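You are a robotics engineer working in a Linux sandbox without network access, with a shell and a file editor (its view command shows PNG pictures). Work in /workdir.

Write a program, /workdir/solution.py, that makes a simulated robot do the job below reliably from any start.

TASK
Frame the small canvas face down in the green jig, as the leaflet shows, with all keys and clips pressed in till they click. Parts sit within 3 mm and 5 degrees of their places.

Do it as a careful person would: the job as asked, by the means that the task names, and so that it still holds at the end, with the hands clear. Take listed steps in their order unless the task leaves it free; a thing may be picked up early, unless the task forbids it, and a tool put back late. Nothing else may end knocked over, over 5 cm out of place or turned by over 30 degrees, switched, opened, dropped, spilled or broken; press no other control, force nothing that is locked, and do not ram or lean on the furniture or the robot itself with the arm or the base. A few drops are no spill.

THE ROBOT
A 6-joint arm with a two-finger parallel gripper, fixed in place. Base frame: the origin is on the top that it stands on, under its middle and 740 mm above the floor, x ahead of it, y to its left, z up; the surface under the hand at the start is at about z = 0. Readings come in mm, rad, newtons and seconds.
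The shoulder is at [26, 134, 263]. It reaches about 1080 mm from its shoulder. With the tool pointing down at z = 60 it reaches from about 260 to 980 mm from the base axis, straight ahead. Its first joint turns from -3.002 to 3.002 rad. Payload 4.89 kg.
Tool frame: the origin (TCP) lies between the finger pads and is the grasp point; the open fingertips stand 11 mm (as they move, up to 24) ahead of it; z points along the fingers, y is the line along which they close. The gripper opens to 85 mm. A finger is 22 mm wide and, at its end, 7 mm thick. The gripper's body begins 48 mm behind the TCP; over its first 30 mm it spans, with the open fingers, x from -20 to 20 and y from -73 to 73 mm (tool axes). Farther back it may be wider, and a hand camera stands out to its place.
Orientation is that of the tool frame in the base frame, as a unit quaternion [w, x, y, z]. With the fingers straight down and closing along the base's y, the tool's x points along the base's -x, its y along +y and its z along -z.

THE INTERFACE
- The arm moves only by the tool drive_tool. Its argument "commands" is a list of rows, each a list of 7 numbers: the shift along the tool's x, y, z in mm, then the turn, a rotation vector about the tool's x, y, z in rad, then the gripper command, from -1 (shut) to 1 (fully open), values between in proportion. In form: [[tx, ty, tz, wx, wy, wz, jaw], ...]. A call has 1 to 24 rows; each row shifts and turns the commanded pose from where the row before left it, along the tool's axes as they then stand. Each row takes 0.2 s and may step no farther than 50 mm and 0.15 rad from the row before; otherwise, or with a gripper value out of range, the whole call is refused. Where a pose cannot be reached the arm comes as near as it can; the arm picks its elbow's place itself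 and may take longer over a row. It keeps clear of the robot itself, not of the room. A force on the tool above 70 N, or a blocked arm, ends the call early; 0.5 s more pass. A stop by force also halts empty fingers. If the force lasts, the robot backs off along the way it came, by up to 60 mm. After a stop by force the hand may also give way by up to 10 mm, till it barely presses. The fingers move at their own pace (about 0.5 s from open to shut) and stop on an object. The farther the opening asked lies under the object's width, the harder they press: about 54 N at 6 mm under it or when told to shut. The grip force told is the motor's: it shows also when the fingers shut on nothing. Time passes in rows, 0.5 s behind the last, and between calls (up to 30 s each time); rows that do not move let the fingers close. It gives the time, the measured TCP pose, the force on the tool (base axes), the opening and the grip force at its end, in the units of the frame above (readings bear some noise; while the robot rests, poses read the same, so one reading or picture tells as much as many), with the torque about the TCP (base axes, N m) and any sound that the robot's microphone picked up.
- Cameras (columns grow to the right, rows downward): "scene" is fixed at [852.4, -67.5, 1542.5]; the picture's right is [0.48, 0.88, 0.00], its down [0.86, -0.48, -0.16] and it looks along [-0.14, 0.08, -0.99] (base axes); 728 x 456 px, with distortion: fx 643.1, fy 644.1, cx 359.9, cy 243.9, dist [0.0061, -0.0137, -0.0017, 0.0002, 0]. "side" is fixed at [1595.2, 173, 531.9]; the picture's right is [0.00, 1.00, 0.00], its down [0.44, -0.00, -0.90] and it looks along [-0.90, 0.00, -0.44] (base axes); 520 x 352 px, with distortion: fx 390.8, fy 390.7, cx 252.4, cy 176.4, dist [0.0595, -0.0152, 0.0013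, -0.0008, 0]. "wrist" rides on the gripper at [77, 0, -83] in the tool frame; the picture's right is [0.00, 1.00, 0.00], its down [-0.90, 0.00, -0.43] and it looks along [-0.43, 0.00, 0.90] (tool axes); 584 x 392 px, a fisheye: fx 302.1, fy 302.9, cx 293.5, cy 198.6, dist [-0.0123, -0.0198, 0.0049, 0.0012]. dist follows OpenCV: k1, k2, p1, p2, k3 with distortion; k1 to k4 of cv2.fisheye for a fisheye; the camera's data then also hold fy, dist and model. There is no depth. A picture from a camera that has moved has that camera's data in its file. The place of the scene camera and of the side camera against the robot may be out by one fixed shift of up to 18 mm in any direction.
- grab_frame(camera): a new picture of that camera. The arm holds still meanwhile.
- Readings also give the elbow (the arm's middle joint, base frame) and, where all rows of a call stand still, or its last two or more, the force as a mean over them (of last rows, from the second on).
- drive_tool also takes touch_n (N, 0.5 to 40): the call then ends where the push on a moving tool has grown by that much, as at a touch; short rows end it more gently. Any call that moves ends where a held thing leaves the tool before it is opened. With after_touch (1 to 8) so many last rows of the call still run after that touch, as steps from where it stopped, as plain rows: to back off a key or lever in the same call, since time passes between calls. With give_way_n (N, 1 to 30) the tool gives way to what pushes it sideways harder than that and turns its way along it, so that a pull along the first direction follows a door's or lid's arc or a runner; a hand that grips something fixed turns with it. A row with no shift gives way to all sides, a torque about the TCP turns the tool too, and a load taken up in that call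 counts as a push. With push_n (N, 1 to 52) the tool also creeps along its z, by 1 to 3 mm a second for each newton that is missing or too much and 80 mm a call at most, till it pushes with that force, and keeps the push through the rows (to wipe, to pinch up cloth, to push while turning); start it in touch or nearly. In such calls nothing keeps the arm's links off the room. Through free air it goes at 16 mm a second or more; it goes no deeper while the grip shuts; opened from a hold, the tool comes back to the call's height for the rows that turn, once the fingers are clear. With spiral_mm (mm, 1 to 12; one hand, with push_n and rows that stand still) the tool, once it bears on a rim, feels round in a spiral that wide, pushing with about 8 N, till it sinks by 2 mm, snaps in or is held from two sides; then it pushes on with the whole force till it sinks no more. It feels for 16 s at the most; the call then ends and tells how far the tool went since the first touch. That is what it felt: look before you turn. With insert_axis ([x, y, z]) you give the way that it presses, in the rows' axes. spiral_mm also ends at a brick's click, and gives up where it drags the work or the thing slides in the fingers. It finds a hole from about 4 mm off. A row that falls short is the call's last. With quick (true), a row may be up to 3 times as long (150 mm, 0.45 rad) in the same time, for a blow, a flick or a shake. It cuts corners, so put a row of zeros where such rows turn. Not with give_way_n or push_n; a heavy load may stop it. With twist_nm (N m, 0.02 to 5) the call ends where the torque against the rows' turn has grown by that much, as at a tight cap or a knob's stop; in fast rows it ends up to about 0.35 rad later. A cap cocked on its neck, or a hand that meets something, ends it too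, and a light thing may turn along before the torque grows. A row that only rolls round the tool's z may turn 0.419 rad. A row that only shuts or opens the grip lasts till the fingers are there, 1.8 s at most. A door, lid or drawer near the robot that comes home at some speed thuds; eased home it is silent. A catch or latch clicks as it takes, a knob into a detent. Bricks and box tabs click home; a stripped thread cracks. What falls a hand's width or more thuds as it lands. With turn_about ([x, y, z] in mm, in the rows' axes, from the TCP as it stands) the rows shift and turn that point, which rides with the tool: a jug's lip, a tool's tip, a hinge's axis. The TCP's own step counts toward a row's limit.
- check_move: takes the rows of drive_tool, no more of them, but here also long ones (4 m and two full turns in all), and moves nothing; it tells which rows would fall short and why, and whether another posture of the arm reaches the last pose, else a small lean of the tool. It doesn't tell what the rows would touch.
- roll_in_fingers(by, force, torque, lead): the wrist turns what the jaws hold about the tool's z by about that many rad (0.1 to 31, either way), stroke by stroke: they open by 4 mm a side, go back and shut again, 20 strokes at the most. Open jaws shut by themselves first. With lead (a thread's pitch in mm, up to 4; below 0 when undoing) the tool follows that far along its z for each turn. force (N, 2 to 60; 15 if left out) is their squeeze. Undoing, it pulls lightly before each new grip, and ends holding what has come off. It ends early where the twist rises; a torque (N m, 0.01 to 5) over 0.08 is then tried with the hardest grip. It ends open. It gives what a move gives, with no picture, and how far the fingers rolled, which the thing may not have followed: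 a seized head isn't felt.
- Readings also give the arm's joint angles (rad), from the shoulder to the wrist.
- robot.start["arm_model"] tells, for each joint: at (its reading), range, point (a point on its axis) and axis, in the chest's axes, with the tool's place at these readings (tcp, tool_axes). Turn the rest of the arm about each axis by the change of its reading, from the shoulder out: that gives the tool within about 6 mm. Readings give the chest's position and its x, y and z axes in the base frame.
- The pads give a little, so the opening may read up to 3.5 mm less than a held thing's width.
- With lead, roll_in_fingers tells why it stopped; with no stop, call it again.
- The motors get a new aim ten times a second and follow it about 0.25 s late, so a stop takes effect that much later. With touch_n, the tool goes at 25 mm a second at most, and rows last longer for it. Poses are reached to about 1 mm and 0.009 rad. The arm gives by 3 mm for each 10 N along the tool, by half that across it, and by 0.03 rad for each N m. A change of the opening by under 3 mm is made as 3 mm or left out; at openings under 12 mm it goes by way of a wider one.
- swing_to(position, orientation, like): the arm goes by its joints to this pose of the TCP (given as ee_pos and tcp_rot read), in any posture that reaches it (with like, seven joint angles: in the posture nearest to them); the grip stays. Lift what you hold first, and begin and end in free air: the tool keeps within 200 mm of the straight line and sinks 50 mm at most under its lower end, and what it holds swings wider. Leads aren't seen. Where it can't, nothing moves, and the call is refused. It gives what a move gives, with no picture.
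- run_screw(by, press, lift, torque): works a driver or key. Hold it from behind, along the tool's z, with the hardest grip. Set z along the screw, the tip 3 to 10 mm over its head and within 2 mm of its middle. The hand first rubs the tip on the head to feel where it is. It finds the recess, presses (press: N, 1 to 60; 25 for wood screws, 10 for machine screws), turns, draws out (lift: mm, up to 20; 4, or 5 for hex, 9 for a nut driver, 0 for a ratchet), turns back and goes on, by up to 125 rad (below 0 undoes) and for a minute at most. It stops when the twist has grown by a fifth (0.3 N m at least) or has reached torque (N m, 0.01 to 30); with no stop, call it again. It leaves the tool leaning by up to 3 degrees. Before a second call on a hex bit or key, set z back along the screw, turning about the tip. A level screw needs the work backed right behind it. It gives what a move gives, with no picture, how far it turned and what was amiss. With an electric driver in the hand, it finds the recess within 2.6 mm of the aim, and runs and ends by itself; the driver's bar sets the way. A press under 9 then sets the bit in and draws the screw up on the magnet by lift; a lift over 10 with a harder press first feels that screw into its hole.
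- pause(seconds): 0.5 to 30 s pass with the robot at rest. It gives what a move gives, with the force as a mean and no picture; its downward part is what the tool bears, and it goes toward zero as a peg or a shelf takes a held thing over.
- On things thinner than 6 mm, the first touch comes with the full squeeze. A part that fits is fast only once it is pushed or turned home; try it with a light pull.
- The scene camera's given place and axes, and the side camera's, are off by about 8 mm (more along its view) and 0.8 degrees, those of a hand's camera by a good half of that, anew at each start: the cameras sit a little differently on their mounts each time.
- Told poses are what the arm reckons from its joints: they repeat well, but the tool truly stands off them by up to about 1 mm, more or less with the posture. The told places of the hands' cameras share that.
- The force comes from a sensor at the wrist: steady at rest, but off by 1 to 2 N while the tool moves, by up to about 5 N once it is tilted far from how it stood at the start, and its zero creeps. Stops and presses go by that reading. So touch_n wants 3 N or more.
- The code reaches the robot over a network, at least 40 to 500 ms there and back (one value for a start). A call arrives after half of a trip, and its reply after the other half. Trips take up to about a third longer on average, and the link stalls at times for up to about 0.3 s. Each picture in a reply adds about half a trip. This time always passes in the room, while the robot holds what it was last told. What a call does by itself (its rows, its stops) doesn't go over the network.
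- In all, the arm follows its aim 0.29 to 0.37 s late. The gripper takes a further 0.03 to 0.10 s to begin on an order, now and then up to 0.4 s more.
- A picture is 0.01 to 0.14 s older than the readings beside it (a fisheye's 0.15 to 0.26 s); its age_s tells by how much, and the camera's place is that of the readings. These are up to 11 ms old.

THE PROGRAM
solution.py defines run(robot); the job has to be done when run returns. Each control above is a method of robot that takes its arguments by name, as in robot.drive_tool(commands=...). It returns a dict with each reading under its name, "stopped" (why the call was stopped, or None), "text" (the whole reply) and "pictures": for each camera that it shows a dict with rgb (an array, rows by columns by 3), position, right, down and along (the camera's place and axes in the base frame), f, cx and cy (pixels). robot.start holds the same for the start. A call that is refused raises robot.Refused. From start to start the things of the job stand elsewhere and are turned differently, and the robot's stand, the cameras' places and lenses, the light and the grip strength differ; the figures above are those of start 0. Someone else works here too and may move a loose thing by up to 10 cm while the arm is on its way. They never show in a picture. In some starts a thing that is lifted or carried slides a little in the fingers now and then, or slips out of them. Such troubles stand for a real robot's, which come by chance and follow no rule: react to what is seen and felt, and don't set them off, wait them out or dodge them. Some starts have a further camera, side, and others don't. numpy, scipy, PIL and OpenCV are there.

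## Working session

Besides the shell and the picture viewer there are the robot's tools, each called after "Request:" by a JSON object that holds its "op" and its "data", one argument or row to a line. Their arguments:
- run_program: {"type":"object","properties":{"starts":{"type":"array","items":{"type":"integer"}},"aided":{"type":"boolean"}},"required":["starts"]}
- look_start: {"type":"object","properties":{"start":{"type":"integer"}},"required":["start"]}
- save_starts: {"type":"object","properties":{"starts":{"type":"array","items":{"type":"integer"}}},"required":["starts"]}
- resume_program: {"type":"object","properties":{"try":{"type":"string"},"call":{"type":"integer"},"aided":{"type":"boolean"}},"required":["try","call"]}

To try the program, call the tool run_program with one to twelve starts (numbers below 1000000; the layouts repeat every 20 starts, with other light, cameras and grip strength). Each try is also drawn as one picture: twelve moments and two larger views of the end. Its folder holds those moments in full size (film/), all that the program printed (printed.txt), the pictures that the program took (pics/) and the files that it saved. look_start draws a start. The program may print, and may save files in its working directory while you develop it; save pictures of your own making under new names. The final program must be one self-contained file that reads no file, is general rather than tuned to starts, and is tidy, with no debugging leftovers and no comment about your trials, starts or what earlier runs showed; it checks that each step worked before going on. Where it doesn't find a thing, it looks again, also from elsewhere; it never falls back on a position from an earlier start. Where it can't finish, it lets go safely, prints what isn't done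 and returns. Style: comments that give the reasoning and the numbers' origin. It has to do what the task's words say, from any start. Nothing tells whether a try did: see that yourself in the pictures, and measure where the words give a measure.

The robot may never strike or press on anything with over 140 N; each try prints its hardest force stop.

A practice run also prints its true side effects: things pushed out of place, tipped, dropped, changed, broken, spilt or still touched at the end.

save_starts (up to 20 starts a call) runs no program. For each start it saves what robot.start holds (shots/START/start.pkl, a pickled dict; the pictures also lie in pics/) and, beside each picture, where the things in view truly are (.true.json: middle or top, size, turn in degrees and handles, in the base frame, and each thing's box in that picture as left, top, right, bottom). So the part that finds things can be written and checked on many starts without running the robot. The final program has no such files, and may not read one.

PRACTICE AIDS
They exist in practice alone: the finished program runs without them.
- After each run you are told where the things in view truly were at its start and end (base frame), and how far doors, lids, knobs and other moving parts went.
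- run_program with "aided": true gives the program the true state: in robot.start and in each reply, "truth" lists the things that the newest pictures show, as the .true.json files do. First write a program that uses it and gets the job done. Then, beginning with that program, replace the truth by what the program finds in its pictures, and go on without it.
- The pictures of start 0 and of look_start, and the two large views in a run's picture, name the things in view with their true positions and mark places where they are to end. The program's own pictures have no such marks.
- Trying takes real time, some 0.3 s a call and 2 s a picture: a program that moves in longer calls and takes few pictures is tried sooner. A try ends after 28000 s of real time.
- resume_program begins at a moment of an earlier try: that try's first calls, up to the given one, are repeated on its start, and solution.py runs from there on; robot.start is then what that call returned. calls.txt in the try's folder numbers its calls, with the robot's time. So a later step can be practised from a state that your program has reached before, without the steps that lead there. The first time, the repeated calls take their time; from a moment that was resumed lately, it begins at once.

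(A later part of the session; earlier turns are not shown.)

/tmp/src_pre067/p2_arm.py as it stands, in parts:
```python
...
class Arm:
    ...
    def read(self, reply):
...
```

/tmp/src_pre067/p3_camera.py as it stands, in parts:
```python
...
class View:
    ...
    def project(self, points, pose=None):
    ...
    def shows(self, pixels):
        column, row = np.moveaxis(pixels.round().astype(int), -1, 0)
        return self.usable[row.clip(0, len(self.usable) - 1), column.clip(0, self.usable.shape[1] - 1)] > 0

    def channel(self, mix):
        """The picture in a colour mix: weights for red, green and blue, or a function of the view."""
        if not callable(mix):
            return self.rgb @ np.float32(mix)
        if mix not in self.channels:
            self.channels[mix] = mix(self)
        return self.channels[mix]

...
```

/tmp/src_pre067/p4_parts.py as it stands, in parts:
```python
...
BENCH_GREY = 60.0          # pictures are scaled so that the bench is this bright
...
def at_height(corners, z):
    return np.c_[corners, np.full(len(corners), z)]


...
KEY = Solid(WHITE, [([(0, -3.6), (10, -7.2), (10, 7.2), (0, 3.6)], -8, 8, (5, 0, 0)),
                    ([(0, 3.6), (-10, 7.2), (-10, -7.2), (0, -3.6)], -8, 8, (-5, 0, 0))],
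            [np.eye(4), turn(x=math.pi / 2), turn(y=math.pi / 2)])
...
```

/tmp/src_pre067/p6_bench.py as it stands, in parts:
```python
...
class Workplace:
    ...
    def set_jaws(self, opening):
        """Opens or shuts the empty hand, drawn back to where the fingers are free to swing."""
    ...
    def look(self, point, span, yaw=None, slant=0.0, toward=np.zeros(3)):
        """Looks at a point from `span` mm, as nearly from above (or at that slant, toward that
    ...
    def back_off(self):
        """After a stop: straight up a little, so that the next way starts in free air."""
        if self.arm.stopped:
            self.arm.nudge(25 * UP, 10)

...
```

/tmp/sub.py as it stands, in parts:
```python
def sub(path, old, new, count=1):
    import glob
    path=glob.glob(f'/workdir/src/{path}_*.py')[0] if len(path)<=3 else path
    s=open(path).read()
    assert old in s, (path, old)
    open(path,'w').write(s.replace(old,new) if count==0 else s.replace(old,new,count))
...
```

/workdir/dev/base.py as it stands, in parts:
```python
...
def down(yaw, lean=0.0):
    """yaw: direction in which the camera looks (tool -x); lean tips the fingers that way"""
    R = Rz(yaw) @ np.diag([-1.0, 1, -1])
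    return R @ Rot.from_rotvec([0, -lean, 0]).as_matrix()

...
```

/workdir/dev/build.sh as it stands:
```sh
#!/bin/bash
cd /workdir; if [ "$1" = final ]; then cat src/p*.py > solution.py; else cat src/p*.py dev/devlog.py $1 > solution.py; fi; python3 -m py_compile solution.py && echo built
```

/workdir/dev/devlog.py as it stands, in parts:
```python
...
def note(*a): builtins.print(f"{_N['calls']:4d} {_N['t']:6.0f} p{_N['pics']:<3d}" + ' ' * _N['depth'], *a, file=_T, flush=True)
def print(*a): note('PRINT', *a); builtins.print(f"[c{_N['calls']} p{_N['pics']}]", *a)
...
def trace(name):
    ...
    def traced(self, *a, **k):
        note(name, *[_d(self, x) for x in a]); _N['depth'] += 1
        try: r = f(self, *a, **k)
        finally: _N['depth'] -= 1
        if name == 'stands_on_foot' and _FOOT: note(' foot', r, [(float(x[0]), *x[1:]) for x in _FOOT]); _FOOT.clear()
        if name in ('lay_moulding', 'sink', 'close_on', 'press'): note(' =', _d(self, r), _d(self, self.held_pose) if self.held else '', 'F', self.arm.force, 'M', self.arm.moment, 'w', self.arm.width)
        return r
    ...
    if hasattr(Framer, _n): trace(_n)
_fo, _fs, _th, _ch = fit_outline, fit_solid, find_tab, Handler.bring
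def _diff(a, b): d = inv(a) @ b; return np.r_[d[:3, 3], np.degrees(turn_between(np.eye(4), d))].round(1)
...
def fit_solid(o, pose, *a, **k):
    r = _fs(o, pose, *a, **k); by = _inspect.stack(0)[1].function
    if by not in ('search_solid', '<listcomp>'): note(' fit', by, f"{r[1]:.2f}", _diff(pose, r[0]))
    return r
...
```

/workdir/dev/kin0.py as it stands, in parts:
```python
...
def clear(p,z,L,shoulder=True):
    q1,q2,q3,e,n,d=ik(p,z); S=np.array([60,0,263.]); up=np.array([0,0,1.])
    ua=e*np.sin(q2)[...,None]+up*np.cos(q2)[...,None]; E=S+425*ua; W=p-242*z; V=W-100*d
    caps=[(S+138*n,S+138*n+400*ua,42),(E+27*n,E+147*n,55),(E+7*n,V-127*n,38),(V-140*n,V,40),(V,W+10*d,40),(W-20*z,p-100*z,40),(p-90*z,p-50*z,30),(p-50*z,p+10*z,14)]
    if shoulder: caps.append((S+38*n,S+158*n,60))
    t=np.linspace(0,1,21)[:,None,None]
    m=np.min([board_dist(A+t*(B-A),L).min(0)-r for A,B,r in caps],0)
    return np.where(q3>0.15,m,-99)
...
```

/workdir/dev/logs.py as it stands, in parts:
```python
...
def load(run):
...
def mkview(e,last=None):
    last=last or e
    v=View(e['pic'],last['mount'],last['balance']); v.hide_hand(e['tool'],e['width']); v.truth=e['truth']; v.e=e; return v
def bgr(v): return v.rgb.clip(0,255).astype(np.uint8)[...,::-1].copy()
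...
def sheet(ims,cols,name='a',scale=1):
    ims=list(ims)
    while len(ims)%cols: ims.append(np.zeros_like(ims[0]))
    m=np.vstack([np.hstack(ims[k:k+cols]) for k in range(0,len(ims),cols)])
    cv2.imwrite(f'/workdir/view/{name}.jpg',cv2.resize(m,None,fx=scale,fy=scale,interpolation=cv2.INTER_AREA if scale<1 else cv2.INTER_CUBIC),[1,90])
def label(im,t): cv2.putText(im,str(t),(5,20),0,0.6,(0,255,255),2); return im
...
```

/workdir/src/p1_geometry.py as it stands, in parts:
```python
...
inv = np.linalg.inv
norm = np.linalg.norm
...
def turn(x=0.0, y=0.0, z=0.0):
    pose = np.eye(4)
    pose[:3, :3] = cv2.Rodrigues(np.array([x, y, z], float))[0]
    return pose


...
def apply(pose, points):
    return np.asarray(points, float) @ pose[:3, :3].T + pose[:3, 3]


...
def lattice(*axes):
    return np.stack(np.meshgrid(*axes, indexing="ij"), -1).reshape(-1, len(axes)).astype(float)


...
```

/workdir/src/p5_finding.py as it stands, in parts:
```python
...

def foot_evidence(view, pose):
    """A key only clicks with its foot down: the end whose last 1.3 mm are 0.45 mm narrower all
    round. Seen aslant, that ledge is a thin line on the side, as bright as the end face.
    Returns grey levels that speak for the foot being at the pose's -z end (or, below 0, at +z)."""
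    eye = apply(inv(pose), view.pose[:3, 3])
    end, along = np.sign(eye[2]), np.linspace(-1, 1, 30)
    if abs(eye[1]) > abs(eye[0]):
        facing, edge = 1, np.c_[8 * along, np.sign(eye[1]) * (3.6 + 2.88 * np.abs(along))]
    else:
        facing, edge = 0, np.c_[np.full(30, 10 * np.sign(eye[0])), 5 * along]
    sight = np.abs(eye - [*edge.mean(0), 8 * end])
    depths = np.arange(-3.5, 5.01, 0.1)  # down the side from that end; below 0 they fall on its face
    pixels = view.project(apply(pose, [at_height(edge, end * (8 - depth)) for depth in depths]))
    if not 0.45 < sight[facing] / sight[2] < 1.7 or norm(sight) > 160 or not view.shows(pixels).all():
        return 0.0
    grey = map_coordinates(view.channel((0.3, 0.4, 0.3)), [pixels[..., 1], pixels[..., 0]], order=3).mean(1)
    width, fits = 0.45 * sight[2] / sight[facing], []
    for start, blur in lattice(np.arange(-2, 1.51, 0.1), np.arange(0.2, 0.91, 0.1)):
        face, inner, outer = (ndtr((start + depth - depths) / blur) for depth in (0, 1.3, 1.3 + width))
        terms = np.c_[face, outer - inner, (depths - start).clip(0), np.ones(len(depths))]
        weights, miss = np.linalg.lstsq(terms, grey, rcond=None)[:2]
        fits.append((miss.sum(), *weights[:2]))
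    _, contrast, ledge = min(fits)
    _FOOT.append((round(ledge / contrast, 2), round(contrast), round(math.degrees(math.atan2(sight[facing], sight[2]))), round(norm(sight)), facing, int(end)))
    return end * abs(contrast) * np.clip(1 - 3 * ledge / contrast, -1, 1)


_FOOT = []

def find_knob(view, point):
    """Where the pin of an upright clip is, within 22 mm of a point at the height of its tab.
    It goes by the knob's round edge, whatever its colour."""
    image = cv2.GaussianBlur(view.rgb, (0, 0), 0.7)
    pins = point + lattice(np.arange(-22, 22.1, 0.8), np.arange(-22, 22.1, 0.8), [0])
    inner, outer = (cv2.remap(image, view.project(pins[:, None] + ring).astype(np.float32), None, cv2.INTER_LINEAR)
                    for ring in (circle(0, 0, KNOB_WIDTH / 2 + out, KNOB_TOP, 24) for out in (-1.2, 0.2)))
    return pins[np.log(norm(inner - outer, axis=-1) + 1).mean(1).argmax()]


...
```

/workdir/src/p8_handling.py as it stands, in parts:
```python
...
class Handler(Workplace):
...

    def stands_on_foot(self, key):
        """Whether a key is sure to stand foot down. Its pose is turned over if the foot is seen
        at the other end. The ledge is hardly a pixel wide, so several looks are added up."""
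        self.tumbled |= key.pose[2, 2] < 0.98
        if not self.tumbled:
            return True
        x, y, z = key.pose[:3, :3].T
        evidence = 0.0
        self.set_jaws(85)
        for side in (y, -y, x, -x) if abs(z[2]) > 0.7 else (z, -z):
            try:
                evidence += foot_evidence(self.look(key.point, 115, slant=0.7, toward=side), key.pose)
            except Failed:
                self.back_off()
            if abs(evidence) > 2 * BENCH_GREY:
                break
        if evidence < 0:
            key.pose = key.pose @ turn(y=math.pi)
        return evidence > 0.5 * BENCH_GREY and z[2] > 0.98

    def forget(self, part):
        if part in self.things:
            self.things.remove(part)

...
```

```bash
cd /workdir; cat dev/lib.py | head -20; cat > /tmp/k8.py <<'EOF'
exec(open('/workdir/dev/logs.py').read().split("if __name__")[0])
import glob
D=[]
for d in sorted(glob.glob('/workdir/runs/069_*')):
    run=os.path.basename(d); L=load(run)
    with open(d+'/foot.pkl','rb') as f:
        while True:
            try: i,pose,tilt=pickle.load(f)
            except EOFError: break
            D.append((run[9:],i,L[i],pose))
pickle.dump(D,open('/tmp/foot.pkl','wb'))
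print(len(D))
ims=[]
for run,i,e,pose in D:
    if pose[2,2]>-0.9: continue
    v=mkview(e); P=pose[:3,3]; p=v.project(P); d=norm(P-v.pose[:3,3]); rr=int(16*302/d)
    _FOOT.clear(); foot_evidence(v,pose)
    im=label(cv2.resize(cv2.getRectSubPix(bgr(v),(2*rr,2*rr),tuple(float(x) for x in p.round()+.5)),(220,220),interpolation=cv2.INTER_CUBIC),f"{run} d{d:.0f} {_FOOT[0][0] if _FOOT else 0:.2f}")
    ims.append(im)
sheet(ims,6,'a')
EOF
export OMP_NUM_THREADS=1; python3 /tmp/k8.py
```

```text
import glob,sys,pickle,time
for f in sorted(glob.glob('/workdir/src/p*.py')): exec(compile(open(f).read(),f,'exec'))
np.set_printoptions(precision=2, suppress=True, linewidth=170)
126
```

View /workdir/view/a.jpg

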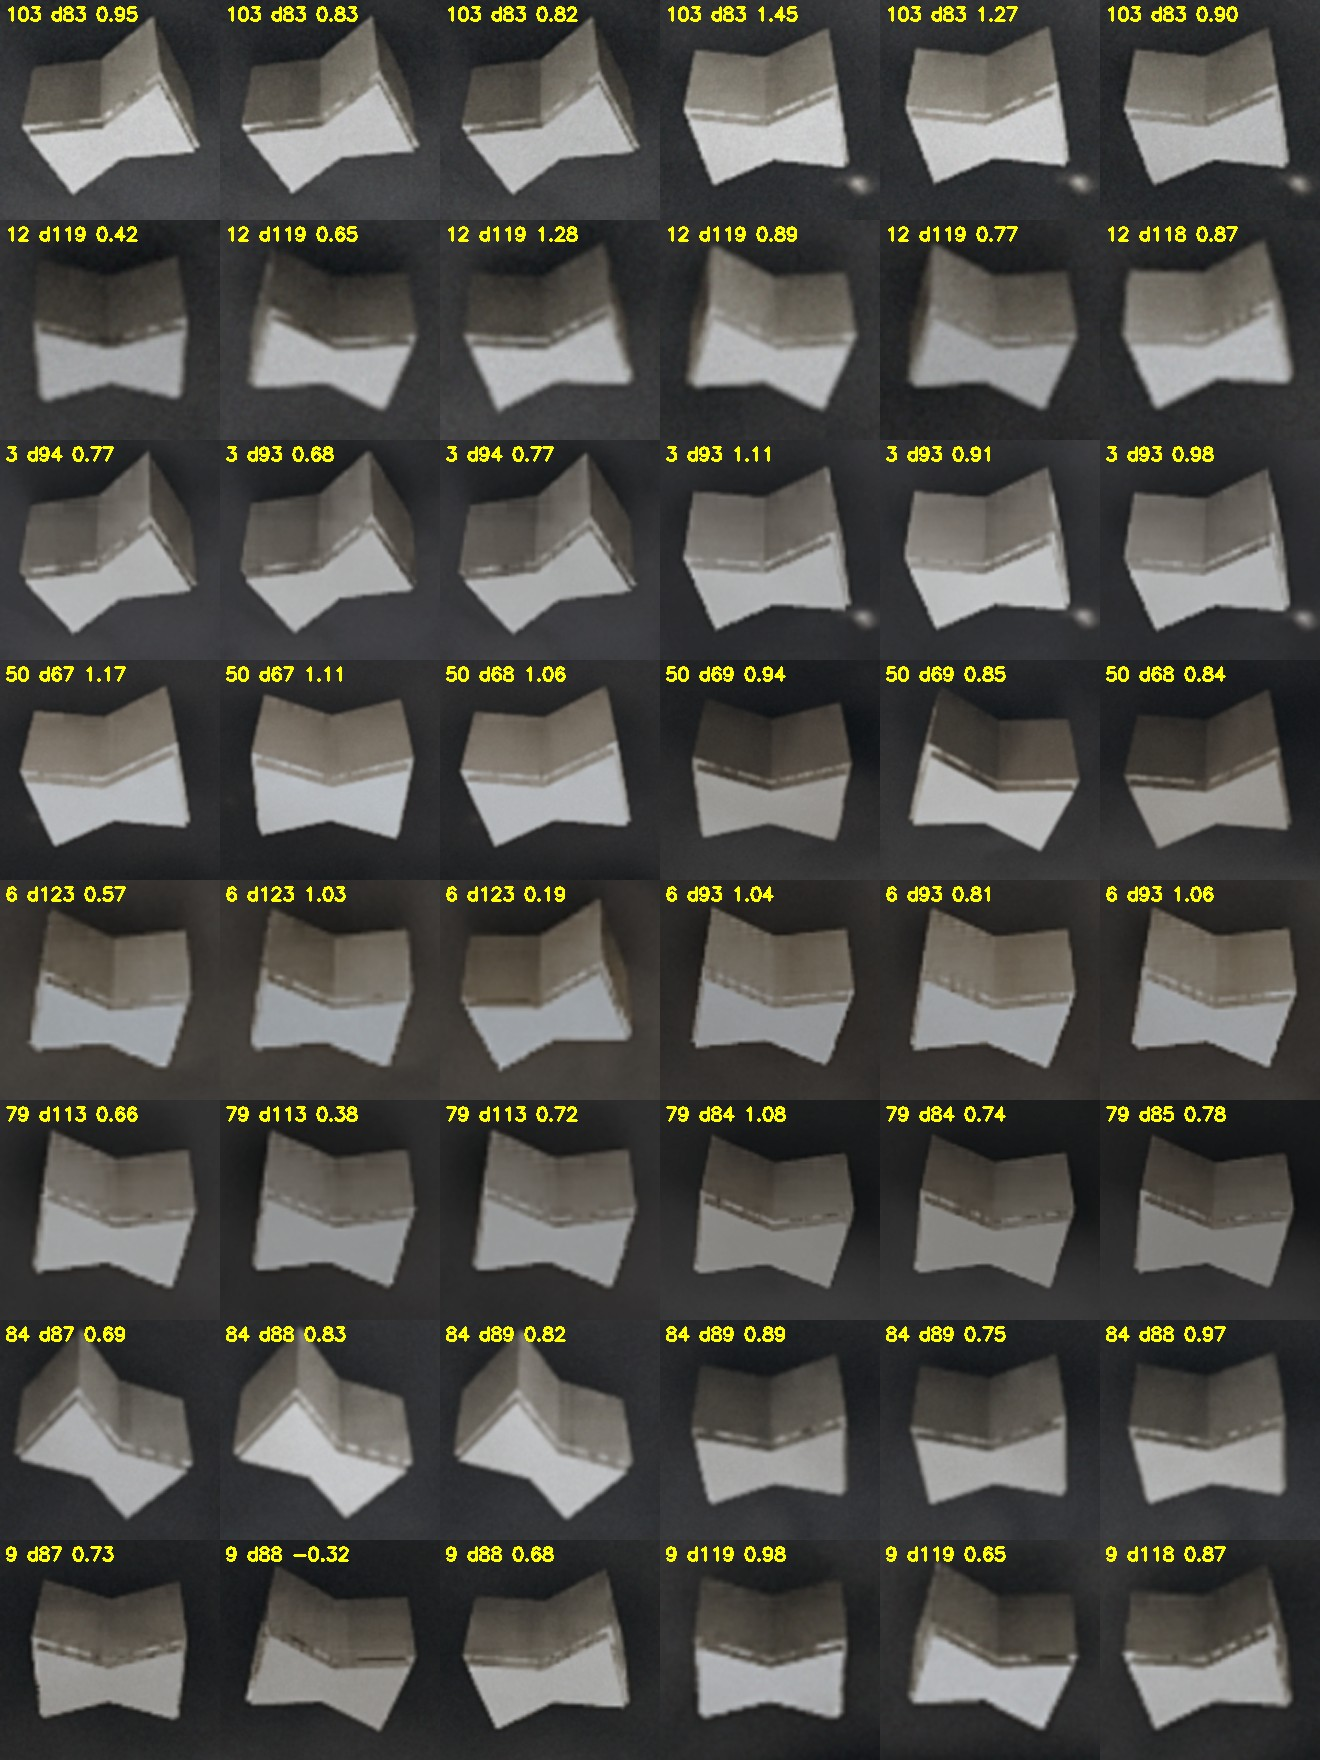

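```bash
cd /workdir; cat > /tmp/k9.py <<'EOF'
exec(open('/workdir/dev/logs.py').read().split("if __name__")[0])
D=pickle.load(open('/tmp/foot.pkl','rb'))
def ledge(view,pose,edge,facing):
    eye = apply(inv(pose), view.pose[:3, 3]); end=np.sign(eye[2])
    sight = np.abs(eye - [*edge.mean(0), 8 * end])
    depths = np.arange(-3.5, 5.01, 0.1)
    pixels = view.project(apply(pose, [at_height(edge, end * (8 - depth)) for depth in depths]))
    if not 0.45 < sight[facing] / sight[2] < 1.7 or norm(sight) > 170 or not view.shows(pixels).all(): return None
    grey = map_coordinates(view.channel((0.3, 0.4, 0.3)), [pixels[..., 1], pixels[..., 0]], order=3).mean(1)
    width, fits = 0.45 * sight[2] / sight[facing], []
    for start, blur in lattice(np.arange(-2, 1.51, 0.1), np.arange(0.2, 0.91, 0.1)):
        face, inner, outer = (ndtr((start + depth - depths) / blur) for depth in (0, 1.3, 1.3 + width))
        terms = np.c_[face, outer - inner, (depths - start).clip(0), np.ones(len(depths))]
        weights, miss = np.linalg.lstsq(terms, grey, rcond=None)[:2]
        fits.append((miss.sum(), *weights[:2], start))
    miss, contrast, l, start = min(fits)
    span=np.abs(pixels[35,-1]-pixels[35,0])
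    return l/contrast, contrast, span.min(), start, math.sqrt(miss/len(depths))
rows={}
for run,i,e,pose0 in D:
    v=mkview(e)
    pose,m=fit_solid(KEY,pose0,[v],(1.5,1.5,0,0,0,0.1),3)
    state='up' if pose0[2,2]>0.9 else 'down' if pose0[2,2]<-0.9 else 'lie'
    out=[]
    for ps in (pose0,pose):
        eye = apply(inv(ps), v.pose[:3, 3]); has = eye[2]<0
        for s in (-1,1):
            along=s*np.linspace(0.08,0.9,20)
            out.append(ledge(v,ps,np.c_[10*along,np.sign(eye[1])*(3.6+3.6*np.abs(along))],1))
    rows.setdefault((state,bool(has)),[]).append((run,i,out))
for k,r in rows.items():
    print(k,len(r))
    for a,b in ((0,2),(2,4)):
        x=np.array([o for _,_,out in r for o in out[a:b] if o])
        if not len(x): continue
        print('  ',len(x),'ratio pct',np.percentile(x[:,0],[0,5,25,50,75,95,100]),'contrast',np.percentile(x[:,1],[0,10,50,100]),'start',np.percentile(x[:,3],[0,50,100]))
        bad=x[(x[:,0]<0.45) if k[1] else (x[:,0]>0.2)]
        print('     bad',*bad,sep='\n      ')
pickle.dump(rows,open('/tmp/rows.pkl','wb'))
EOF
export OMP_NUM_THREADS=1; python3 /tmp/k9.py
```

```text
('up', False) 60
   104 ratio pct [-3.77 -0.13 -0.05 -0.01  0.04  6.24 44.73] contrast [ -1.23  41.32  65.3  151.22] start [-2.   0.2  1.5]
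     bad
      [ 8.5  17.59  8.51 -2.    4.66]
      [ 6.67 20.94  5.72 -2.    4.03]
      [35.29  0.74  3.81 -2.    0.79]
      [ 7.05  0.6  14.88  1.5   0.17]
      [26.23  0.99  3.8  -2.    0.98]
      [ 3.76 -1.23 14.86 -1.1   0.09]
      [44.73  0.52  3.8  -2.    0.93]
   104 ratio pct [-0.66 -0.15 -0.07 -0.01  0.03  0.08 16.18] contrast [ -1.29  40.46  66.92 143.88] start [-2.  -0.1  1.5]
     bad
      [16.18  1.75  3.68 -2.    2.15]
      [ 4.36 -1.2  14.81 -2.    0.12]
      [ 6.76  0.33 14.17  0.3   0.2 ]
('lie', True) 9
   18 ratio pct [0.3  0.35 0.8  0.91 1.1  1.36 1.5 ] contrast [-117.01 -109.3   -80.02  -50.63] start [-0.9 -0.4 -0.1]
     bad
      [  0.3  -69.49  12.89  -0.8    2.42]
      [  0.36 -64.5   11.44  -0.3    3.34]
      [  0.38 -82.71  21.68  -0.3    4.35]
   16 ratio pct [0.44 0.57 0.83 1.09 1.17 1.42 1.44] contrast [-120.9  -118.79  -85.87  -47.48] start [-0.4 -0.1  0.1]
     bad
      [  0.44 -74.97  12.92  -0.4    2.83]
('lie', False) 9
   18 ratio pct [-0.05 -0.02  0.    0.04  0.09  0.17  0.17] contrast [-128.29 -106.31  -77.65  -54.51] start [-0.6 -0.1  0.4]
     bad
   18 ratio pct [-0.05 -0.03 -0.01  0.03  0.11  0.17  0.2 ] contrast [-123.84 -109.53  -79.74  -54.81] start [0.2  0.45 0.6 ]
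     bad
      [   0.2  -113.19    9.39    0.5     2.33]
('down', True) 48
   96 ratio pct [-0.88  0.18  0.5   0.99  1.16  1.54  2.8 ] contrast [-22.99  37.94  68.14 130.37] start [-1.9 -0.5  0.3]
     bad
      [ 0.19 59.33 20.65 -1.    2.16]
      [ 0.42 58.81 20.68 -1.    1.89]
      [ 0.39 97.64  5.68 -0.5   1.48]
      [  0.32 111.15  10.16  -0.5    1.36]
      [ 0.23 43.42 10.35 -0.5   0.78]
      [ 0.4  36.21  1.07 -0.1   2.94]
      [ 0.42 57.95  3.42  0.2   5.89]
      [ 0.42 31.96  2.53 -0.8   2.46]
      [ 0.34 41.77  2.4  -0.6   1.89]
      [ 0.45 46.77  2.41 -0.6   1.53]
      [-0.07 66.05  0.31  0.2   2.81]
      [ 0.4  47.98 12.51 -0.2   1.61]
      [ 0.26 49.35  3.81 -1.1   0.96]
      [ 0.42 54.86  3.82 -1.    1.17]
      [ 0.04 29.14  5.4  -1.6   0.93]
      [ 0.18 34.61  5.42 -1.6   0.82]
      [ 0.31 37.88  5.43 -1.4   0.73]
      [ 0.23 73.69 10.73 -1.2   1.2 ]
      [-0.05 57.8  15.65 -0.8   0.86]
      [-0.88 37.3   1.2  -0.4   2.83]
      [ 0.19 97.52  0.76  0.1   2.42]
   96 ratio pct [-1.    0.15  0.55  0.86  1.04  1.34  1.69] contrast [ 28.14  43.82  63.57 129.19] start [-2.  -1.2 -0.6]
     bad
      [ 0.37 62.15 21.17 -1.7   1.95]
      [ 0.45 56.17 21.28 -1.9   1.84]
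      [ 0.38 97.99  5.56 -0.8   1.58]
      [ 0.42 49.13 10.47 -1.4   0.8 ]
      [ 0.38 58.71 17.72 -1.6   1.22]
      [ 0.39 47.18  3.18 -1.3   2.06]
      [ 0.38 44.4   2.85 -1.3   1.25]
      [ 0.42 47.97  2.82 -1.3   1.34]
      [-0.11 64.58  0.25 -0.7   2.39]
      [ 0.39 46.98 12.55 -1.3   1.66]
      [ 0.34 52.36  3.35 -1.3   1.21]
      [ 0.4  50.99  3.33 -1.3   1.13]
      [ 0.34 48.13  3.31 -1.3   1.22]
      [ 0.03 28.14  5.31 -1.7   0.91]
      [ 0.12 31.2   5.2  -1.6   0.86]
      [ 0.22 33.96  5.29 -1.6   0.7 ]
      [ 0.25 71.75 10.72 -1.    1.17]
      [-0.09 55.46 15.39 -1.3   0.94]
      [-1.   38.9   1.65 -1.3   2.09]
      [ 0.16 95.27  1.08 -1.2   2.22]
```

```bash
cd /workdir; cat > /tmp/k10.py <<'EOF'
import pickle,numpy as np
rows=pickle.load(open('/tmp/rows.pkl','rb'))
for k in (('down',True),('up',False)):
    print(k)
    last=None
    for run,i,out in rows[k]:
        if run!=last: print('\n',run,end=': '); last=run
        print(' '.join(f'{o[0]:.2f}' if o else '--' for o in out[:2]),end=' | ')
    print()
EOF
python3 /tmp/k10.py; cat > /tmp/k11.py <<'EOF'
exec(open('/workdir/dev/logs.py').read().split("if __name__")[0])
D=pickle.load(open('/tmp/foot.pkl','rb'))
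ims=[]
for run,i,e,pose in D:
    if pose[2,2]<0.9: continue
    v=mkview(e); P=pose[:3,3]; p=v.project(P); d=norm(P-v.pose[:3,3]); rr=int(16*302/d)
    _FOOT.clear(); foot_evidence(v,pose)
    im=label(cv2.resize(cv2.getRectSubPix(bgr(v),(2*rr,2*rr),tuple(float(x) for x in p.round()+.5)),(110,110),interpolation=cv2.INTER_CUBIC),f"{run} {_FOOT[0][0] if _FOOT else 9:.2f}")
    ims.append(im)
sheet(ims,12,'a')
EOF
export OMP_NUM_THREADS=1; python3 /tmp/k11.py
```

```text
('down', True)

 103: 1.14 0.50 | 1.04 0.19 | 0.98 0.42 | 1.43 1.73 | 1.15 1.56 | 1.05 1.05 | 
 12: 0.39 0.61 | 0.32 1.00 | 1.44 1.15 | 0.86 1.17 | 1.04 0.23 | 0.80 0.40 | 
 3: 1.00 0.57 | 0.42 1.06 | 0.48 1.12 | 1.24 1.25 | 1.21 0.42 | 1.22 0.71 | 
 50: 1.04 1.53 | 1.44 0.98 | 1.26 1.25 | 0.86 1.01 | 0.92 0.95 | 0.85 1.16 | 
 6: 0.87 0.34 | 1.23 0.45 | -0.07 1.46 | 1.03 0.94 | 1.02 0.40 | 1.24 1.01 | 
 79: 0.92 0.50 | 0.99 0.26 | 1.11 0.42 | 0.04 1.09 | 0.18 0.99 | 0.31 1.05 | 
 84: 1.50 2.38 | 1.00 2.54 | 1.41 2.80 | 0.67 0.98 | 0.23 1.01 | 0.50 1.10 | 
 9: 1.17 0.87 | -0.05 -0.88 | 0.78 0.66 | 0.98 0.91 | 0.19 1.01 | 1.21 0.75 | 
('up', False)

 103: -0.02 -0.07 | -0.04 -0.04 | -0.05 0.01 | 0.05 0.10 | -0.00 -0.02 | 0.03 -0.05 | 
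 12: -0.31 -0.06 | -0.13 -0.08 | -0.03 -0.10 | -- -- | -- -- | -0.05 -0.04 | 
 136: 0.02 -0.01 | -0.07 -0.06 | 0.07 0.10 | 0.12 -0.07 | 0.06 -0.04 | -0.04 -0.06 | 
 3: -0.01 0.01 | -0.04 -0.01 | 0.01 -0.05 | -0.05 -0.00 | 0.00 -0.02 | 0.03 -0.05 | 
 50: -0.00 -0.11 | -0.01 -0.03 | 0.04 8.50 | 0.03 -0.07 | 0.08 -0.01 | 0.02 0.04 | 
 6: 0.07 0.07 | 0.02 0.08 | 0.02 0.03 | 0.03 0.00 | -0.02 0.02 | 6.67 0.03 | 
 79: -0.02 0.09 | 0.06 0.10 | -0.02 0.02 | 0.05 0.10 | 0.04 0.02 | 0.07 0.03 | 
 82: -- -- | -- -- | -- -- | 35.29 7.05 | 26.23 3.76 | 44.73 -3.77 | 
 84: -0.07 -0.02 | -0.17 -0.02 | -0.07 -0.06 | 0.00 -0.07 | 0.07 0.12 | -0.03 -0.07 | 
 9: -- -- | -- -- | -- -- | -0.07 -0.05 | -0.13 -0.14 | 0.02 -0.18 | 
```

View /workdir/view/a.jpg

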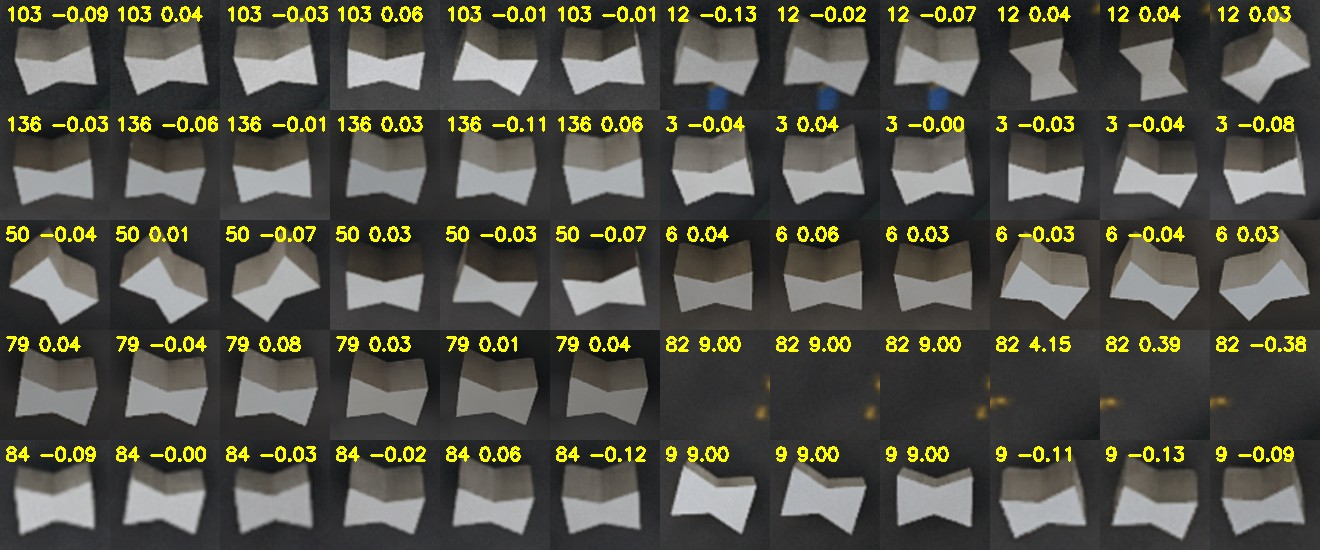

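```bash
cd /workdir; cat /tmp/sub.py; cat > /tmp/e1.py <<'EOF'
exec(open('/tmp/sub.py').read())
s=open('/workdir/src/p5_finding.py').read()
a=s.index('def foot_evidence'); b=s.index('def find_knob')
s=s[:a]+'''def foot_votes(view, pose):
    """A key only clicks with its foot down: the end whose last 1.3 mm are 0.45 mm narrower all
    round. Seen aslant, that ledge is a thin line on the notched side, as bright as the end face.
    Returns votes for the foot being at the pose's -z end (or, below 0, at +z). A ledge that is
    seen counts double, for one that runs along a row of pixels may fall between two."""
    eye = apply(inv(pose), view.pose[:3, 3])
    end, along = np.sign(eye[2]), np.linspace(-8, 8, 30)
    edge = np.c_[along, np.sign(eye[1]) * (3.6 + 0.36 * np.abs(along))]
    depths = np.arange(-3.5, 5.01, 0.1)  # down the side from that end; below 0 they fall on its face
    pixels = view.project(apply(pose, [at_height(edge, end * (8 - depth)) for depth in depths]))
    x, y, z = np.abs(eye - [*edge.mean(0), 8 * end])
    if x > 1.2 * y or not 0.45 < y / z < 1.7 or norm(eye) > 140 or not view.shows(pixels).all():
        return 0
    grey = map_coordinates(view.channel((0.3, 0.4, 0.3)), [pixels[..., 1], pixels[..., 0]], order=3).mean(1)
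    fits = []
    for start, blur in lattice(np.arange(-2, 1.51, 0.1), np.arange(0.2, 0.91, 0.1)):
        face, inner, outer = (ndtr((start + depth - depths) / blur) for depth in (0, 1.3, 1.3 + 0.45 * z / y))
        terms = np.c_[face, outer - inner, (depths - start).clip(0), np.ones(len(depths))]
        weights, miss = np.linalg.lstsq(terms, grey, rcond=None)[:2]
        fits.append((miss.sum(), *weights[:2]))
    _, contrast, ledge = min(fits)
    if abs(contrast) < 0.4 * BENCH_GREY:
        return 0
    return end if ledge / contrast < 0.25 else -2 * end  # grain and blur alone give up to 0.2


'''+s[b:]
open('/workdir/src/p5_finding.py','w').write(s)
s=open('/workdir/src/p8_handling.py').read()
a=s.index('    def stands_on_foot'); b=s.index('    def forget')
s=s[:a]+'''    def stands_on_foot(self, key):
        """Whether a key is sure to stand foot down. Its pose is turned over if the foot is seen
        at the other end. The ledge is hardly a pixel wide, so the camera goes close."""
        self.tumbled |= key.pose[2, 2] < 0.98
        if not self.tumbled:
            return True
        x, y, z = key.pose[:3, :3].T
        across, votes = y if abs(z[2]) > 0.7 else z, 0
        self.set_jaws(85)
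        for side in (across, -across, 0.4 * x + across, 0.4 * x - across) if abs(x[2]) < 0.7 else ():
            try:
                votes += foot_votes(self.look(key.point, 85, slant=0.7, toward=side), key.pose)
            except Failed:
                self.back_off()
            if abs(votes) >= 2:
                break
        if votes < 0:
            key.pose = key.pose @ turn(y=math.pi)
        return abs(votes) >= 2 and key.pose[2, 2] > 0.98

'''+s[b:]
open('/workdir/src/p8_handling.py','w').write(s)
s=open('/workdir/dev/devlog.py').read()
s=s.replace("""        if name == 'stands_on_foot' and _FOOT: note(' foot', r, [(float(x[0]), *x[1:]) for x in _FOOT]); _FOOT.clear()""","""        if name == 'stands_on_foot' and _FOOT: note(' foot', r, _FOOT, a[0].pose[2, :3]); _FOOT.clear()""")
s=s.replace("_fo, _fs,","""_FOOT = []; _fv = foot_votes
def foot_votes(v, p): r = _fv(v, p); _FOOT.append(int(r)); return r
_fo, _fs,""",1)
open('/workdir/dev/devlog.py','w').write(s)
EOF
python3 /tmp/e1.py; cat > /tmp/k12.py <<'EOF'
exec(open('/workdir/dev/logs.py').read().split("if __name__")[0])
D=pickle.load(open('/tmp/foot.pkl','rb'))
last=None
for run,i,e,pose in D:
    state='up' if pose[2,2]>0.9 else 'down' if pose[2,2]<-0.9 else 'lie'
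    if (run,state)!=last: print('\n',run,state,end=': '); last=run,state
    print(int(foot_votes(mkview(e),pose)),end=' ')
# older views at 115 mm, upside down
for run in ('068_start79','068_start3'):
    L=load(run); tilt=0; print('\n',run,end=': ')
    for i,e in enumerate(L):
        t=[t for t in e['things'] if t[0]=='key' and not t[2]]
        if not t: continue
        t=min(t,key=lambda t:norm(t[1][:3,3]-e['tool'][:3,3]))
        for x in e['truth'] or []:
            if 'key' in x['name'] and norm(x['centre']-t[1][:3,3])<10: tilt=x['tilt']
        if 'stands_on_foot' in e['by'] and tilt in (0,180): print(f"{tilt}:{int(foot_votes(mkview(e),t[1]))}",end=' ')
EOF
export OMP_NUM_THREADS=1; python3 /tmp/k12.py
```

```text
def sub(path, old, new, count=1):
    import glob
    path=glob.glob(f'/workdir/src/{path}_*.py')[0] if len(path)<=3 else path
    s=open(path).read()
    assert old in s, (path, old)
    open(path,'w').write(s.replace(old,new) if count==0 else s.replace(old,new,count))
def between(path, a, b, new):
    import glob
    path=glob.glob(f'/workdir/src/{path}_*.py')[0] if len(path)<=3 else path
    s=open(path).read(); i=s.index(a); j=s.index(b,i+1) if b else len(s)
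    open(path,'w').write(s[:i]+new+s[j:])

 103 up: 1 1 1 1 1 1 
 103 lie: 2 1 
 103 down: 2 2 2 2 2 2 
 12 up: 1 1 1 0 0 1 
 12 lie: 2 1 
 12 down: 2 2 2 2 2 2 
 136 up: 1 1 1 1 1 1 
 3 up: 1 1 1 1 1 1 
 3 lie: 2 1 
 3 down: 2 2 2 2 2 2 
 50 up: 1 0 1 1 1 1 
 50 lie: 2 1 
 50 down: 2 2 2 2 2 2 
 6 up: 1 1 1 1 1 1 
 6 lie: 2 1 
 6 down: 2 2 -1 2 2 2 
 79 up: 1 1 1 1 1 1 
 79 lie: 2 1 
 79 down: 2 2 2 2 2 2 
 82 up: 0 0 0 0 0 0 
 84 up: 0 0 0 1 1 1 
 84 lie: 2 1 2 1 
 84 down: 2 2 2 2 2 2 
 9 up: 0 0 0 0 0 0 
 9 lie: 2 1 
 9 down: 2 -1 2 2 2 2 
 068_start79: 0:1 0:1 0:0 180:-2 180:-2 180:-2 180:-2 180:0 180:0 0:1 0:1 0:0 
 068_start3: 0:1 0:1 180:-2 180:-2 180:0 180:0 180:-2 180:-2 180:0 180:0 0:1 0:1 
```

```bash
cd /workdir; dev/build.sh; cp -r src /tmp/src_070
```

```text
built
```

Request:
{"op": "run_program", "data": {
  "starts": [79,82,84,103,136]
}}

```text
start 79: the program ran to its end; ended at 1140 s after 781 calls; force stops 0; side effects: none; picture: runs/070_start79/film.png
truly, at the start (base frame, mm): long frame moulding middle [439.0, -44.0, 12.0], turned 138.0 degrees; short frame moulding middle [263.0, -116.0, 12.0], turned 135.0 degrees; long frame moulding middle [339.0, -94.0, 12.0], turned -47.0 degrees; short frame moulding middle [237.0, -251.0, 12.0], turned -31.0 degrees; small canvas middle [934.0, 397.0, 9.0], turned 59.0 degrees; dovetail key middle [517.0, 382.0, 8.0], turned -85.0 degrees; canvas clip middle [514.0, 565.0, 7.0], turned 9.0 degrees; dovetail key middle [677.0, 317.0, 8.0], turned -49.0 degrees; canvas clip middle [713.0, 379.0, 7.0], turned -111.0 degrees; dovetail key middle [588.0, 640.0, 8.0], turned 0.0 degrees; canvas clip middle [652.0, 638.0, 7.0], turned -43.0 degrees; dovetail key middle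 [832.0, 256.0, 8.0], turned -43.0 degrees; canvas clip middle [795.0, 225.0, 7.0], turned 11.0 degrees; leaflet middle [301.0, 406.0, 133.0], turned 45.0 degrees; clip holder middle [693.0, 523.0, 8.0], turned 45.0 degrees
truly, at the end (base frame, mm): long frame moulding middle [488.0, 219.0, 24.0], turned -135.0 degrees; short frame moulding middle [467.0, 49.0, 24.0], turned -45.0 degrees; long frame moulding middle [636.0, 71.0, 24.0], turned 45.0 degrees; short frame moulding middle [658.0, 240.0, 24.0], turned 135.0 degrees; small canvas middle [563.0, 144.0, 27.0], turned 45.0 degrees; dovetail key middle [541.0, -30.0, 28.0], turned 135.0 degrees; canvas clip middle [652.0, 234.0, 37.0], turned 135.0 degrees; dovetail key middle [388.0, 124.0, 28.0], turned 45.0 degrees; canvas clip middle [495.0, 213.0, 37.0], turned -133.0 degrees; dovetail key middle [584.0, 319.0, 28.0], turned -45.0 degrees; canvas clip middle [630.0, 77.0, 37.0], turned 45.0 degrees; dovetail key middle [736.0, 166.0, 28.0], turned 45.0 degrees; canvas clip middle [473.0, 56.0, 37.0], turned -44.0 degrees; leaflet middle [301.0, 406.0, 133.0], turned 45.0 degrees; clip holder middle [693.0, 523.0, 8.0], turned 45.0 degrees
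[c781 p76] the canvas is framed
[c781 p76] robot 1140 s, real 1279 s, cpu 80 s

start 82: the program ran to its end; ended at 1567 s after 954 calls; force stops 0; side effects: none; picture: runs/070_start82/film.png
truly, at the start (base frame, mm): long frame moulding middle [396.0, -88.0, 12.0], turned 139.0 degrees; short frame moulding middle [273.0, -205.0, 12.0], turned -44.0 degrees; long frame moulding middle [306.0, -115.0, 12.0], turned -42.0 degrees; short frame moulding middle [252.0, -322.0, 12.0], turned -46.0 degrees; small canvas middle [864.0, 338.0, 9.0], turned 139.0 degrees; dovetail key middle [703.0, 279.0, 8.0], turned -150.0 degrees; canvas clip middle [523.0, 416.0, 7.0], turned -67.0 degrees; dovetail key middle [857.0, 163.0, 8.0], turned -45.0 degrees; canvas clip middle [546.0, 543.0, 7.0], turned 34.0 degrees; dovetail key middle [458.0, 228.0, 8.0], turned 167.0 degrees; canvas clip middle [772.0, 594.0, 7.0], turned 73.0 degrees; dovetail key middle [558.0, 455.0, 8.0], turned -53.0 degrees; canvas clip middle [596.0, 342.0, 7.0], turned 177.0 degrees; clip holder middle [693.0, 453.0, 8.0], turned 45.0 degrees; leaflet middle [279.0, 229.0, 133.0], turned 54.0 degrees
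truly, at the end (base frame, mm): long frame moulding middle [488.0, 148.0, 24.0], turned -135.0 degrees; short frame moulding middle [467.0, -21.0, 24.0], turned -45.0 degrees; long frame moulding middle [636.0, 0.0, 24.0], turned 45.0 degrees; short frame moulding middle [657.0, 169.0, 24.0], turned 135.0 degrees; small canvas middle [562.0, 74.0, 27.0], turned 45.0 degrees; dovetail key middle [736.0, 95.0, 28.0], turned -135.0 degrees; canvas clip middle [494.0, 142.0, 37.0], turned -135.0 degrees; dovetail key middle [583.0, 247.0, 28.0], turned -45.0 degrees; canvas clip middle [651.0, 162.0, 37.0], turned 136.0 degrees; dovetail key middle [541.0, -100.0, 28.0], turned 135.0 degrees; canvas clip middle [473.0, -15.0, 37.0], turned -43.0 degrees; dovetail key middle [388.0, 53.0, 28.0], turned -135.0 degrees; canvas clip middle [630.0, 6.0, 37.0], turned 43.0 degrees; leaflet middle [277.0, 231.0, 133.0], turned 54.0 degrees; clip holder middle [693.0, 453.0, 8.0], turned 45.0 degrees
[c721 p71] trying again: there is no better place for the leaflet
[c729 p73] trying again: there is no better place for the leaflet
[c954 p97] the canvas is framed
[c954 p97] robot 1567 s, real 1714 s, cpu 176 s

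start 84: the program ran to its end; ended at 1524 s after 967 calls; force stops 0; side effects: none; picture: runs/070_start84/film.png
truly, at the start (base frame, mm): long frame moulding middle [397.0, 0.0, 12.0], turned 134.0 degrees; short frame moulding middle [295.0, -144.0, 12.0], turned 133.0 degrees; long frame moulding middle [348.0, -76.0, 12.0], turned -41.0 degrees; short frame moulding middle [278.0, -290.0, 12.0], turned -32.0 degrees; small canvas middle [917.0, 339.0, 9.0], turned -145.0 degrees; dovetail key middle [653.0, 364.0, 8.0], turned -10.0 degrees; canvas clip middle [501.0, 469.0, 7.0], turned 49.0 degrees; dovetail key middle [842.0, 476.0, 8.0], turned -50.0 degrees; canvas clip middle [707.0, 644.0, 7.0], turned -109.0 degrees; dovetail key middle [888.0, 545.0, 8.0], turned 97.0 degrees; canvas clip middle [811.0, 193.0, 7.0], turned 69.0 degrees; dovetail key middle [505.0, 575.0, 8.0], turned 30.0 degrees; canvas clip middle [765.0, 409.0, 7.0], turned -133.0 degrees; leaflet middle [297.0, 297.0, 133.0], turned 41.0 degrees; clip holder middle [728.0, 488.0, 8.0], turned 45.0 degrees
truly, at the end (base frame, mm): long frame moulding middle [524.0, 184.0, 24.0], turned -135.0 degrees; short frame moulding middle [503.0, 15.0, 24.0], turned -45.0 degrees; long frame moulding middle [671.0, 35.0, 24.0], turned 45.0 degrees; short frame moulding middle [693.0, 204.0, 24.0], turned 135.0 degrees; small canvas middle [597.0, 109.0, 27.0], turned -135.0 degrees; dovetail key middle [619.0, 283.0, 28.0], turned -46.0 degrees; canvas clip middle [530.0, 178.0, 37.0], turned -135.0 degrees; dovetail key middle [771.0, 130.0, 28.0], turned 45.0 degrees; canvas clip middle [687.0, 198.0, 37.0], turned 134.0 degrees; dovetail key middle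 [424.0, 89.0, 28.0], turned 45.0 degrees; canvas clip middle [509.0, 21.0, 37.0], turned -45.0 degrees; dovetail key middle [576.0, -64.0, 28.0], turned -44.0 degrees; canvas clip middle [665.0, 41.0, 37.0], turned 46.0 degrees; leaflet middle [296.0, 299.0, 133.0], turned 41.0 degrees
[c967 p92] the canvas is framed
[c967 p92] robot 1523 s, real 1603 s, cpu 126 s

start 103: the program ran to its end; ended at 1459 s after 1062 calls; force stops 0; side effects: none; picture: runs/070_start103/film.png
truly, at the start (base frame, mm): long frame moulding middle [409.0, -15.0, 12.0], turned 137.0 degrees; short frame moulding middle [318.0, -176.0, 12.0], turned 132.0 degrees; long frame moulding middle [323.0, -67.0, 12.0], turned -49.0 degrees; short frame moulding middle [231.0, -244.0, 12.0], turned -58.0 degrees; small canvas middle [865.0, 347.0, 9.0], turned 44.0 degrees; dovetail key middle [492.0, 309.0, 8.0], turned 71.0 degrees; canvas clip middle [455.0, 497.0, 7.0], turned 23.0 degrees; dovetail key middle [551.0, 406.0, 8.0], turned -131.0 degrees; canvas clip middle [796.0, 489.0, 7.0], turned -42.0 degrees; dovetail key middle [684.0, 315.0, 8.0], turned 42.0 degrees; canvas clip middle [612.0, 654.0, 7.0], turned 99.0 degrees; dovetail key middle [837.0, 634.0, 8.0], turned -113.0 degrees; canvas clip middle [927.0, 541.0, 7.0], turned -34.0 degrees; leaflet middle [297.0, 334.0, 133.0], turned 48.0 degrees
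truly, at the end (base frame, mm): long frame moulding middle [488.0, 219.0, 24.0], turned -135.0 degrees; short frame moulding middle [657.0, 239.0, 24.0], turned 135.0 degrees; long frame moulding middle [636.0, 71.0, 24.0], turned 45.0 degrees; short frame moulding middle [467.0, 50.0, 24.0], turned -45.0 degrees; small canvas middle [562.0, 144.0, 27.0], turned 45.0 degrees; dovetail key middle [736.0, 166.0, 28.0], turned 46.0 degrees; canvas clip middle [473.0, 56.0, 37.0], turned -43.0 degrees; dovetail key middle [583.0, 318.0, 28.0], turned 135.0 degrees; canvas clip middle [494.0, 213.0, 37.0], turned -135.0 degrees; dovetail key middle [541.0, -29.0, 28.0], turned -45.0 degrees; canvas clip middle [630.0, 77.0, 37.0], turned 44.0 degrees; dovetail key middle [388.0, 124.0, 28.0], turned -135.0 degrees; canvas clip middle [651.0, 233.0, 37.0], turned 135.0 degrees; leaflet middle [296.0, 336.0, 133.0], turned 48.0 degrees
[c543 p56] trying again: stopped in row 5: the held thing left the tool; the commanded pose is now the measured one
[c663 p69] trying again: stopped in row 5: the held thing left the tool; the commanded pose is now the measured one
[c692 p72] trying again: the jaws did not close on a clip as they should
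[c1062 p104] the canvas is framed
[c1062 p104] robot 1459 s, real 1554 s, cpu 155 s

start 136: the program ran to its end; ended at 1257 s after 929 calls; force stops 0; side effects: none; picture: runs/070_start136/film.png
truly, at the start (base frame, mm): long frame moulding middle [372.0, 155.0, 12.0], turned -4.0 degrees; short frame moulding middle [353.0, 11.0, 12.0], turned -176.0 degrees; long frame moulding middle [334.0, 80.0, 12.0], turned 0.0 degrees; short frame moulding middle [369.0, -111.0, 12.0], turned 4.0 degrees; small canvas middle [426.0, 773.0, 9.0], turned 96.0 degrees; dovetail key middle [129.0, 453.0, 8.0], turned -39.0 degrees; canvas clip middle [127.0, 622.0, 7.0], turned 47.0 degrees; dovetail key middle [280.0, 619.0, 8.0], turned -26.0 degrees; canvas clip middle [376.0, 586.0, 9.0], turned 70.0 degrees; dovetail key middle [128.0, 935.0, 8.0], turned 0.0 degrees; canvas clip middle [36.0, 673.0, 7.0], turned -63.0 degrees; dovetail key middle [107.0, 891.0, 8.0], turned 6.0 degrees; canvas clip middle [257.0, 737.0, 7.0], turned 13.0 degrees
truly, at the end (base frame, mm): long frame moulding middle [450.0, 400.0, 24.0], turned 90.0 degrees; short frame moulding middle [346.0, 265.0, 24.0], turned 0.0 degrees; long frame moulding middle [241.0, 400.0, 24.0], turned -90.0 degrees; short frame moulding middle [346.0, 534.0, 24.0], turned 180.0 degrees; small canvas middle [345.0, 400.0, 27.0], turned 90.0 degrees; dovetail key middle [454.0, 262.0, 28.0], turned 0.0 degrees; canvas clip middle [346.0, 526.0, 37.0], turned -180.0 degrees; dovetail key middle [238.0, 538.0, 28.0], turned 0.0 degrees; canvas clip middle [346.0, 274.0, 37.0], turned 0.0 degrees; dovetail key middle [237.0, 262.0, 28.0], turned 91.0 degrees; canvas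 clip middle [250.0, 400.0, 37.0], turned -90.0 degrees; dovetail key middle [453.0, 538.0, 28.0], turned 91.0 degrees; canvas clip middle [441.0, 400.0, 37.0], turned 88.0 degrees; leaflet middle [-22.0, 406.0, 133.0], turned 89.0 degrees; clip holder middle [170.0, 760.0, 8.0], turned 90.0 degrees
[c112 p21] trying again: a long moulding did not go into its place
[c134 p24] trying again: a long moulding was not where it had been
[c929 p90] the canvas is framed
[c929 p90] robot 1257 s, real 1406 s, cpu 110 s
```

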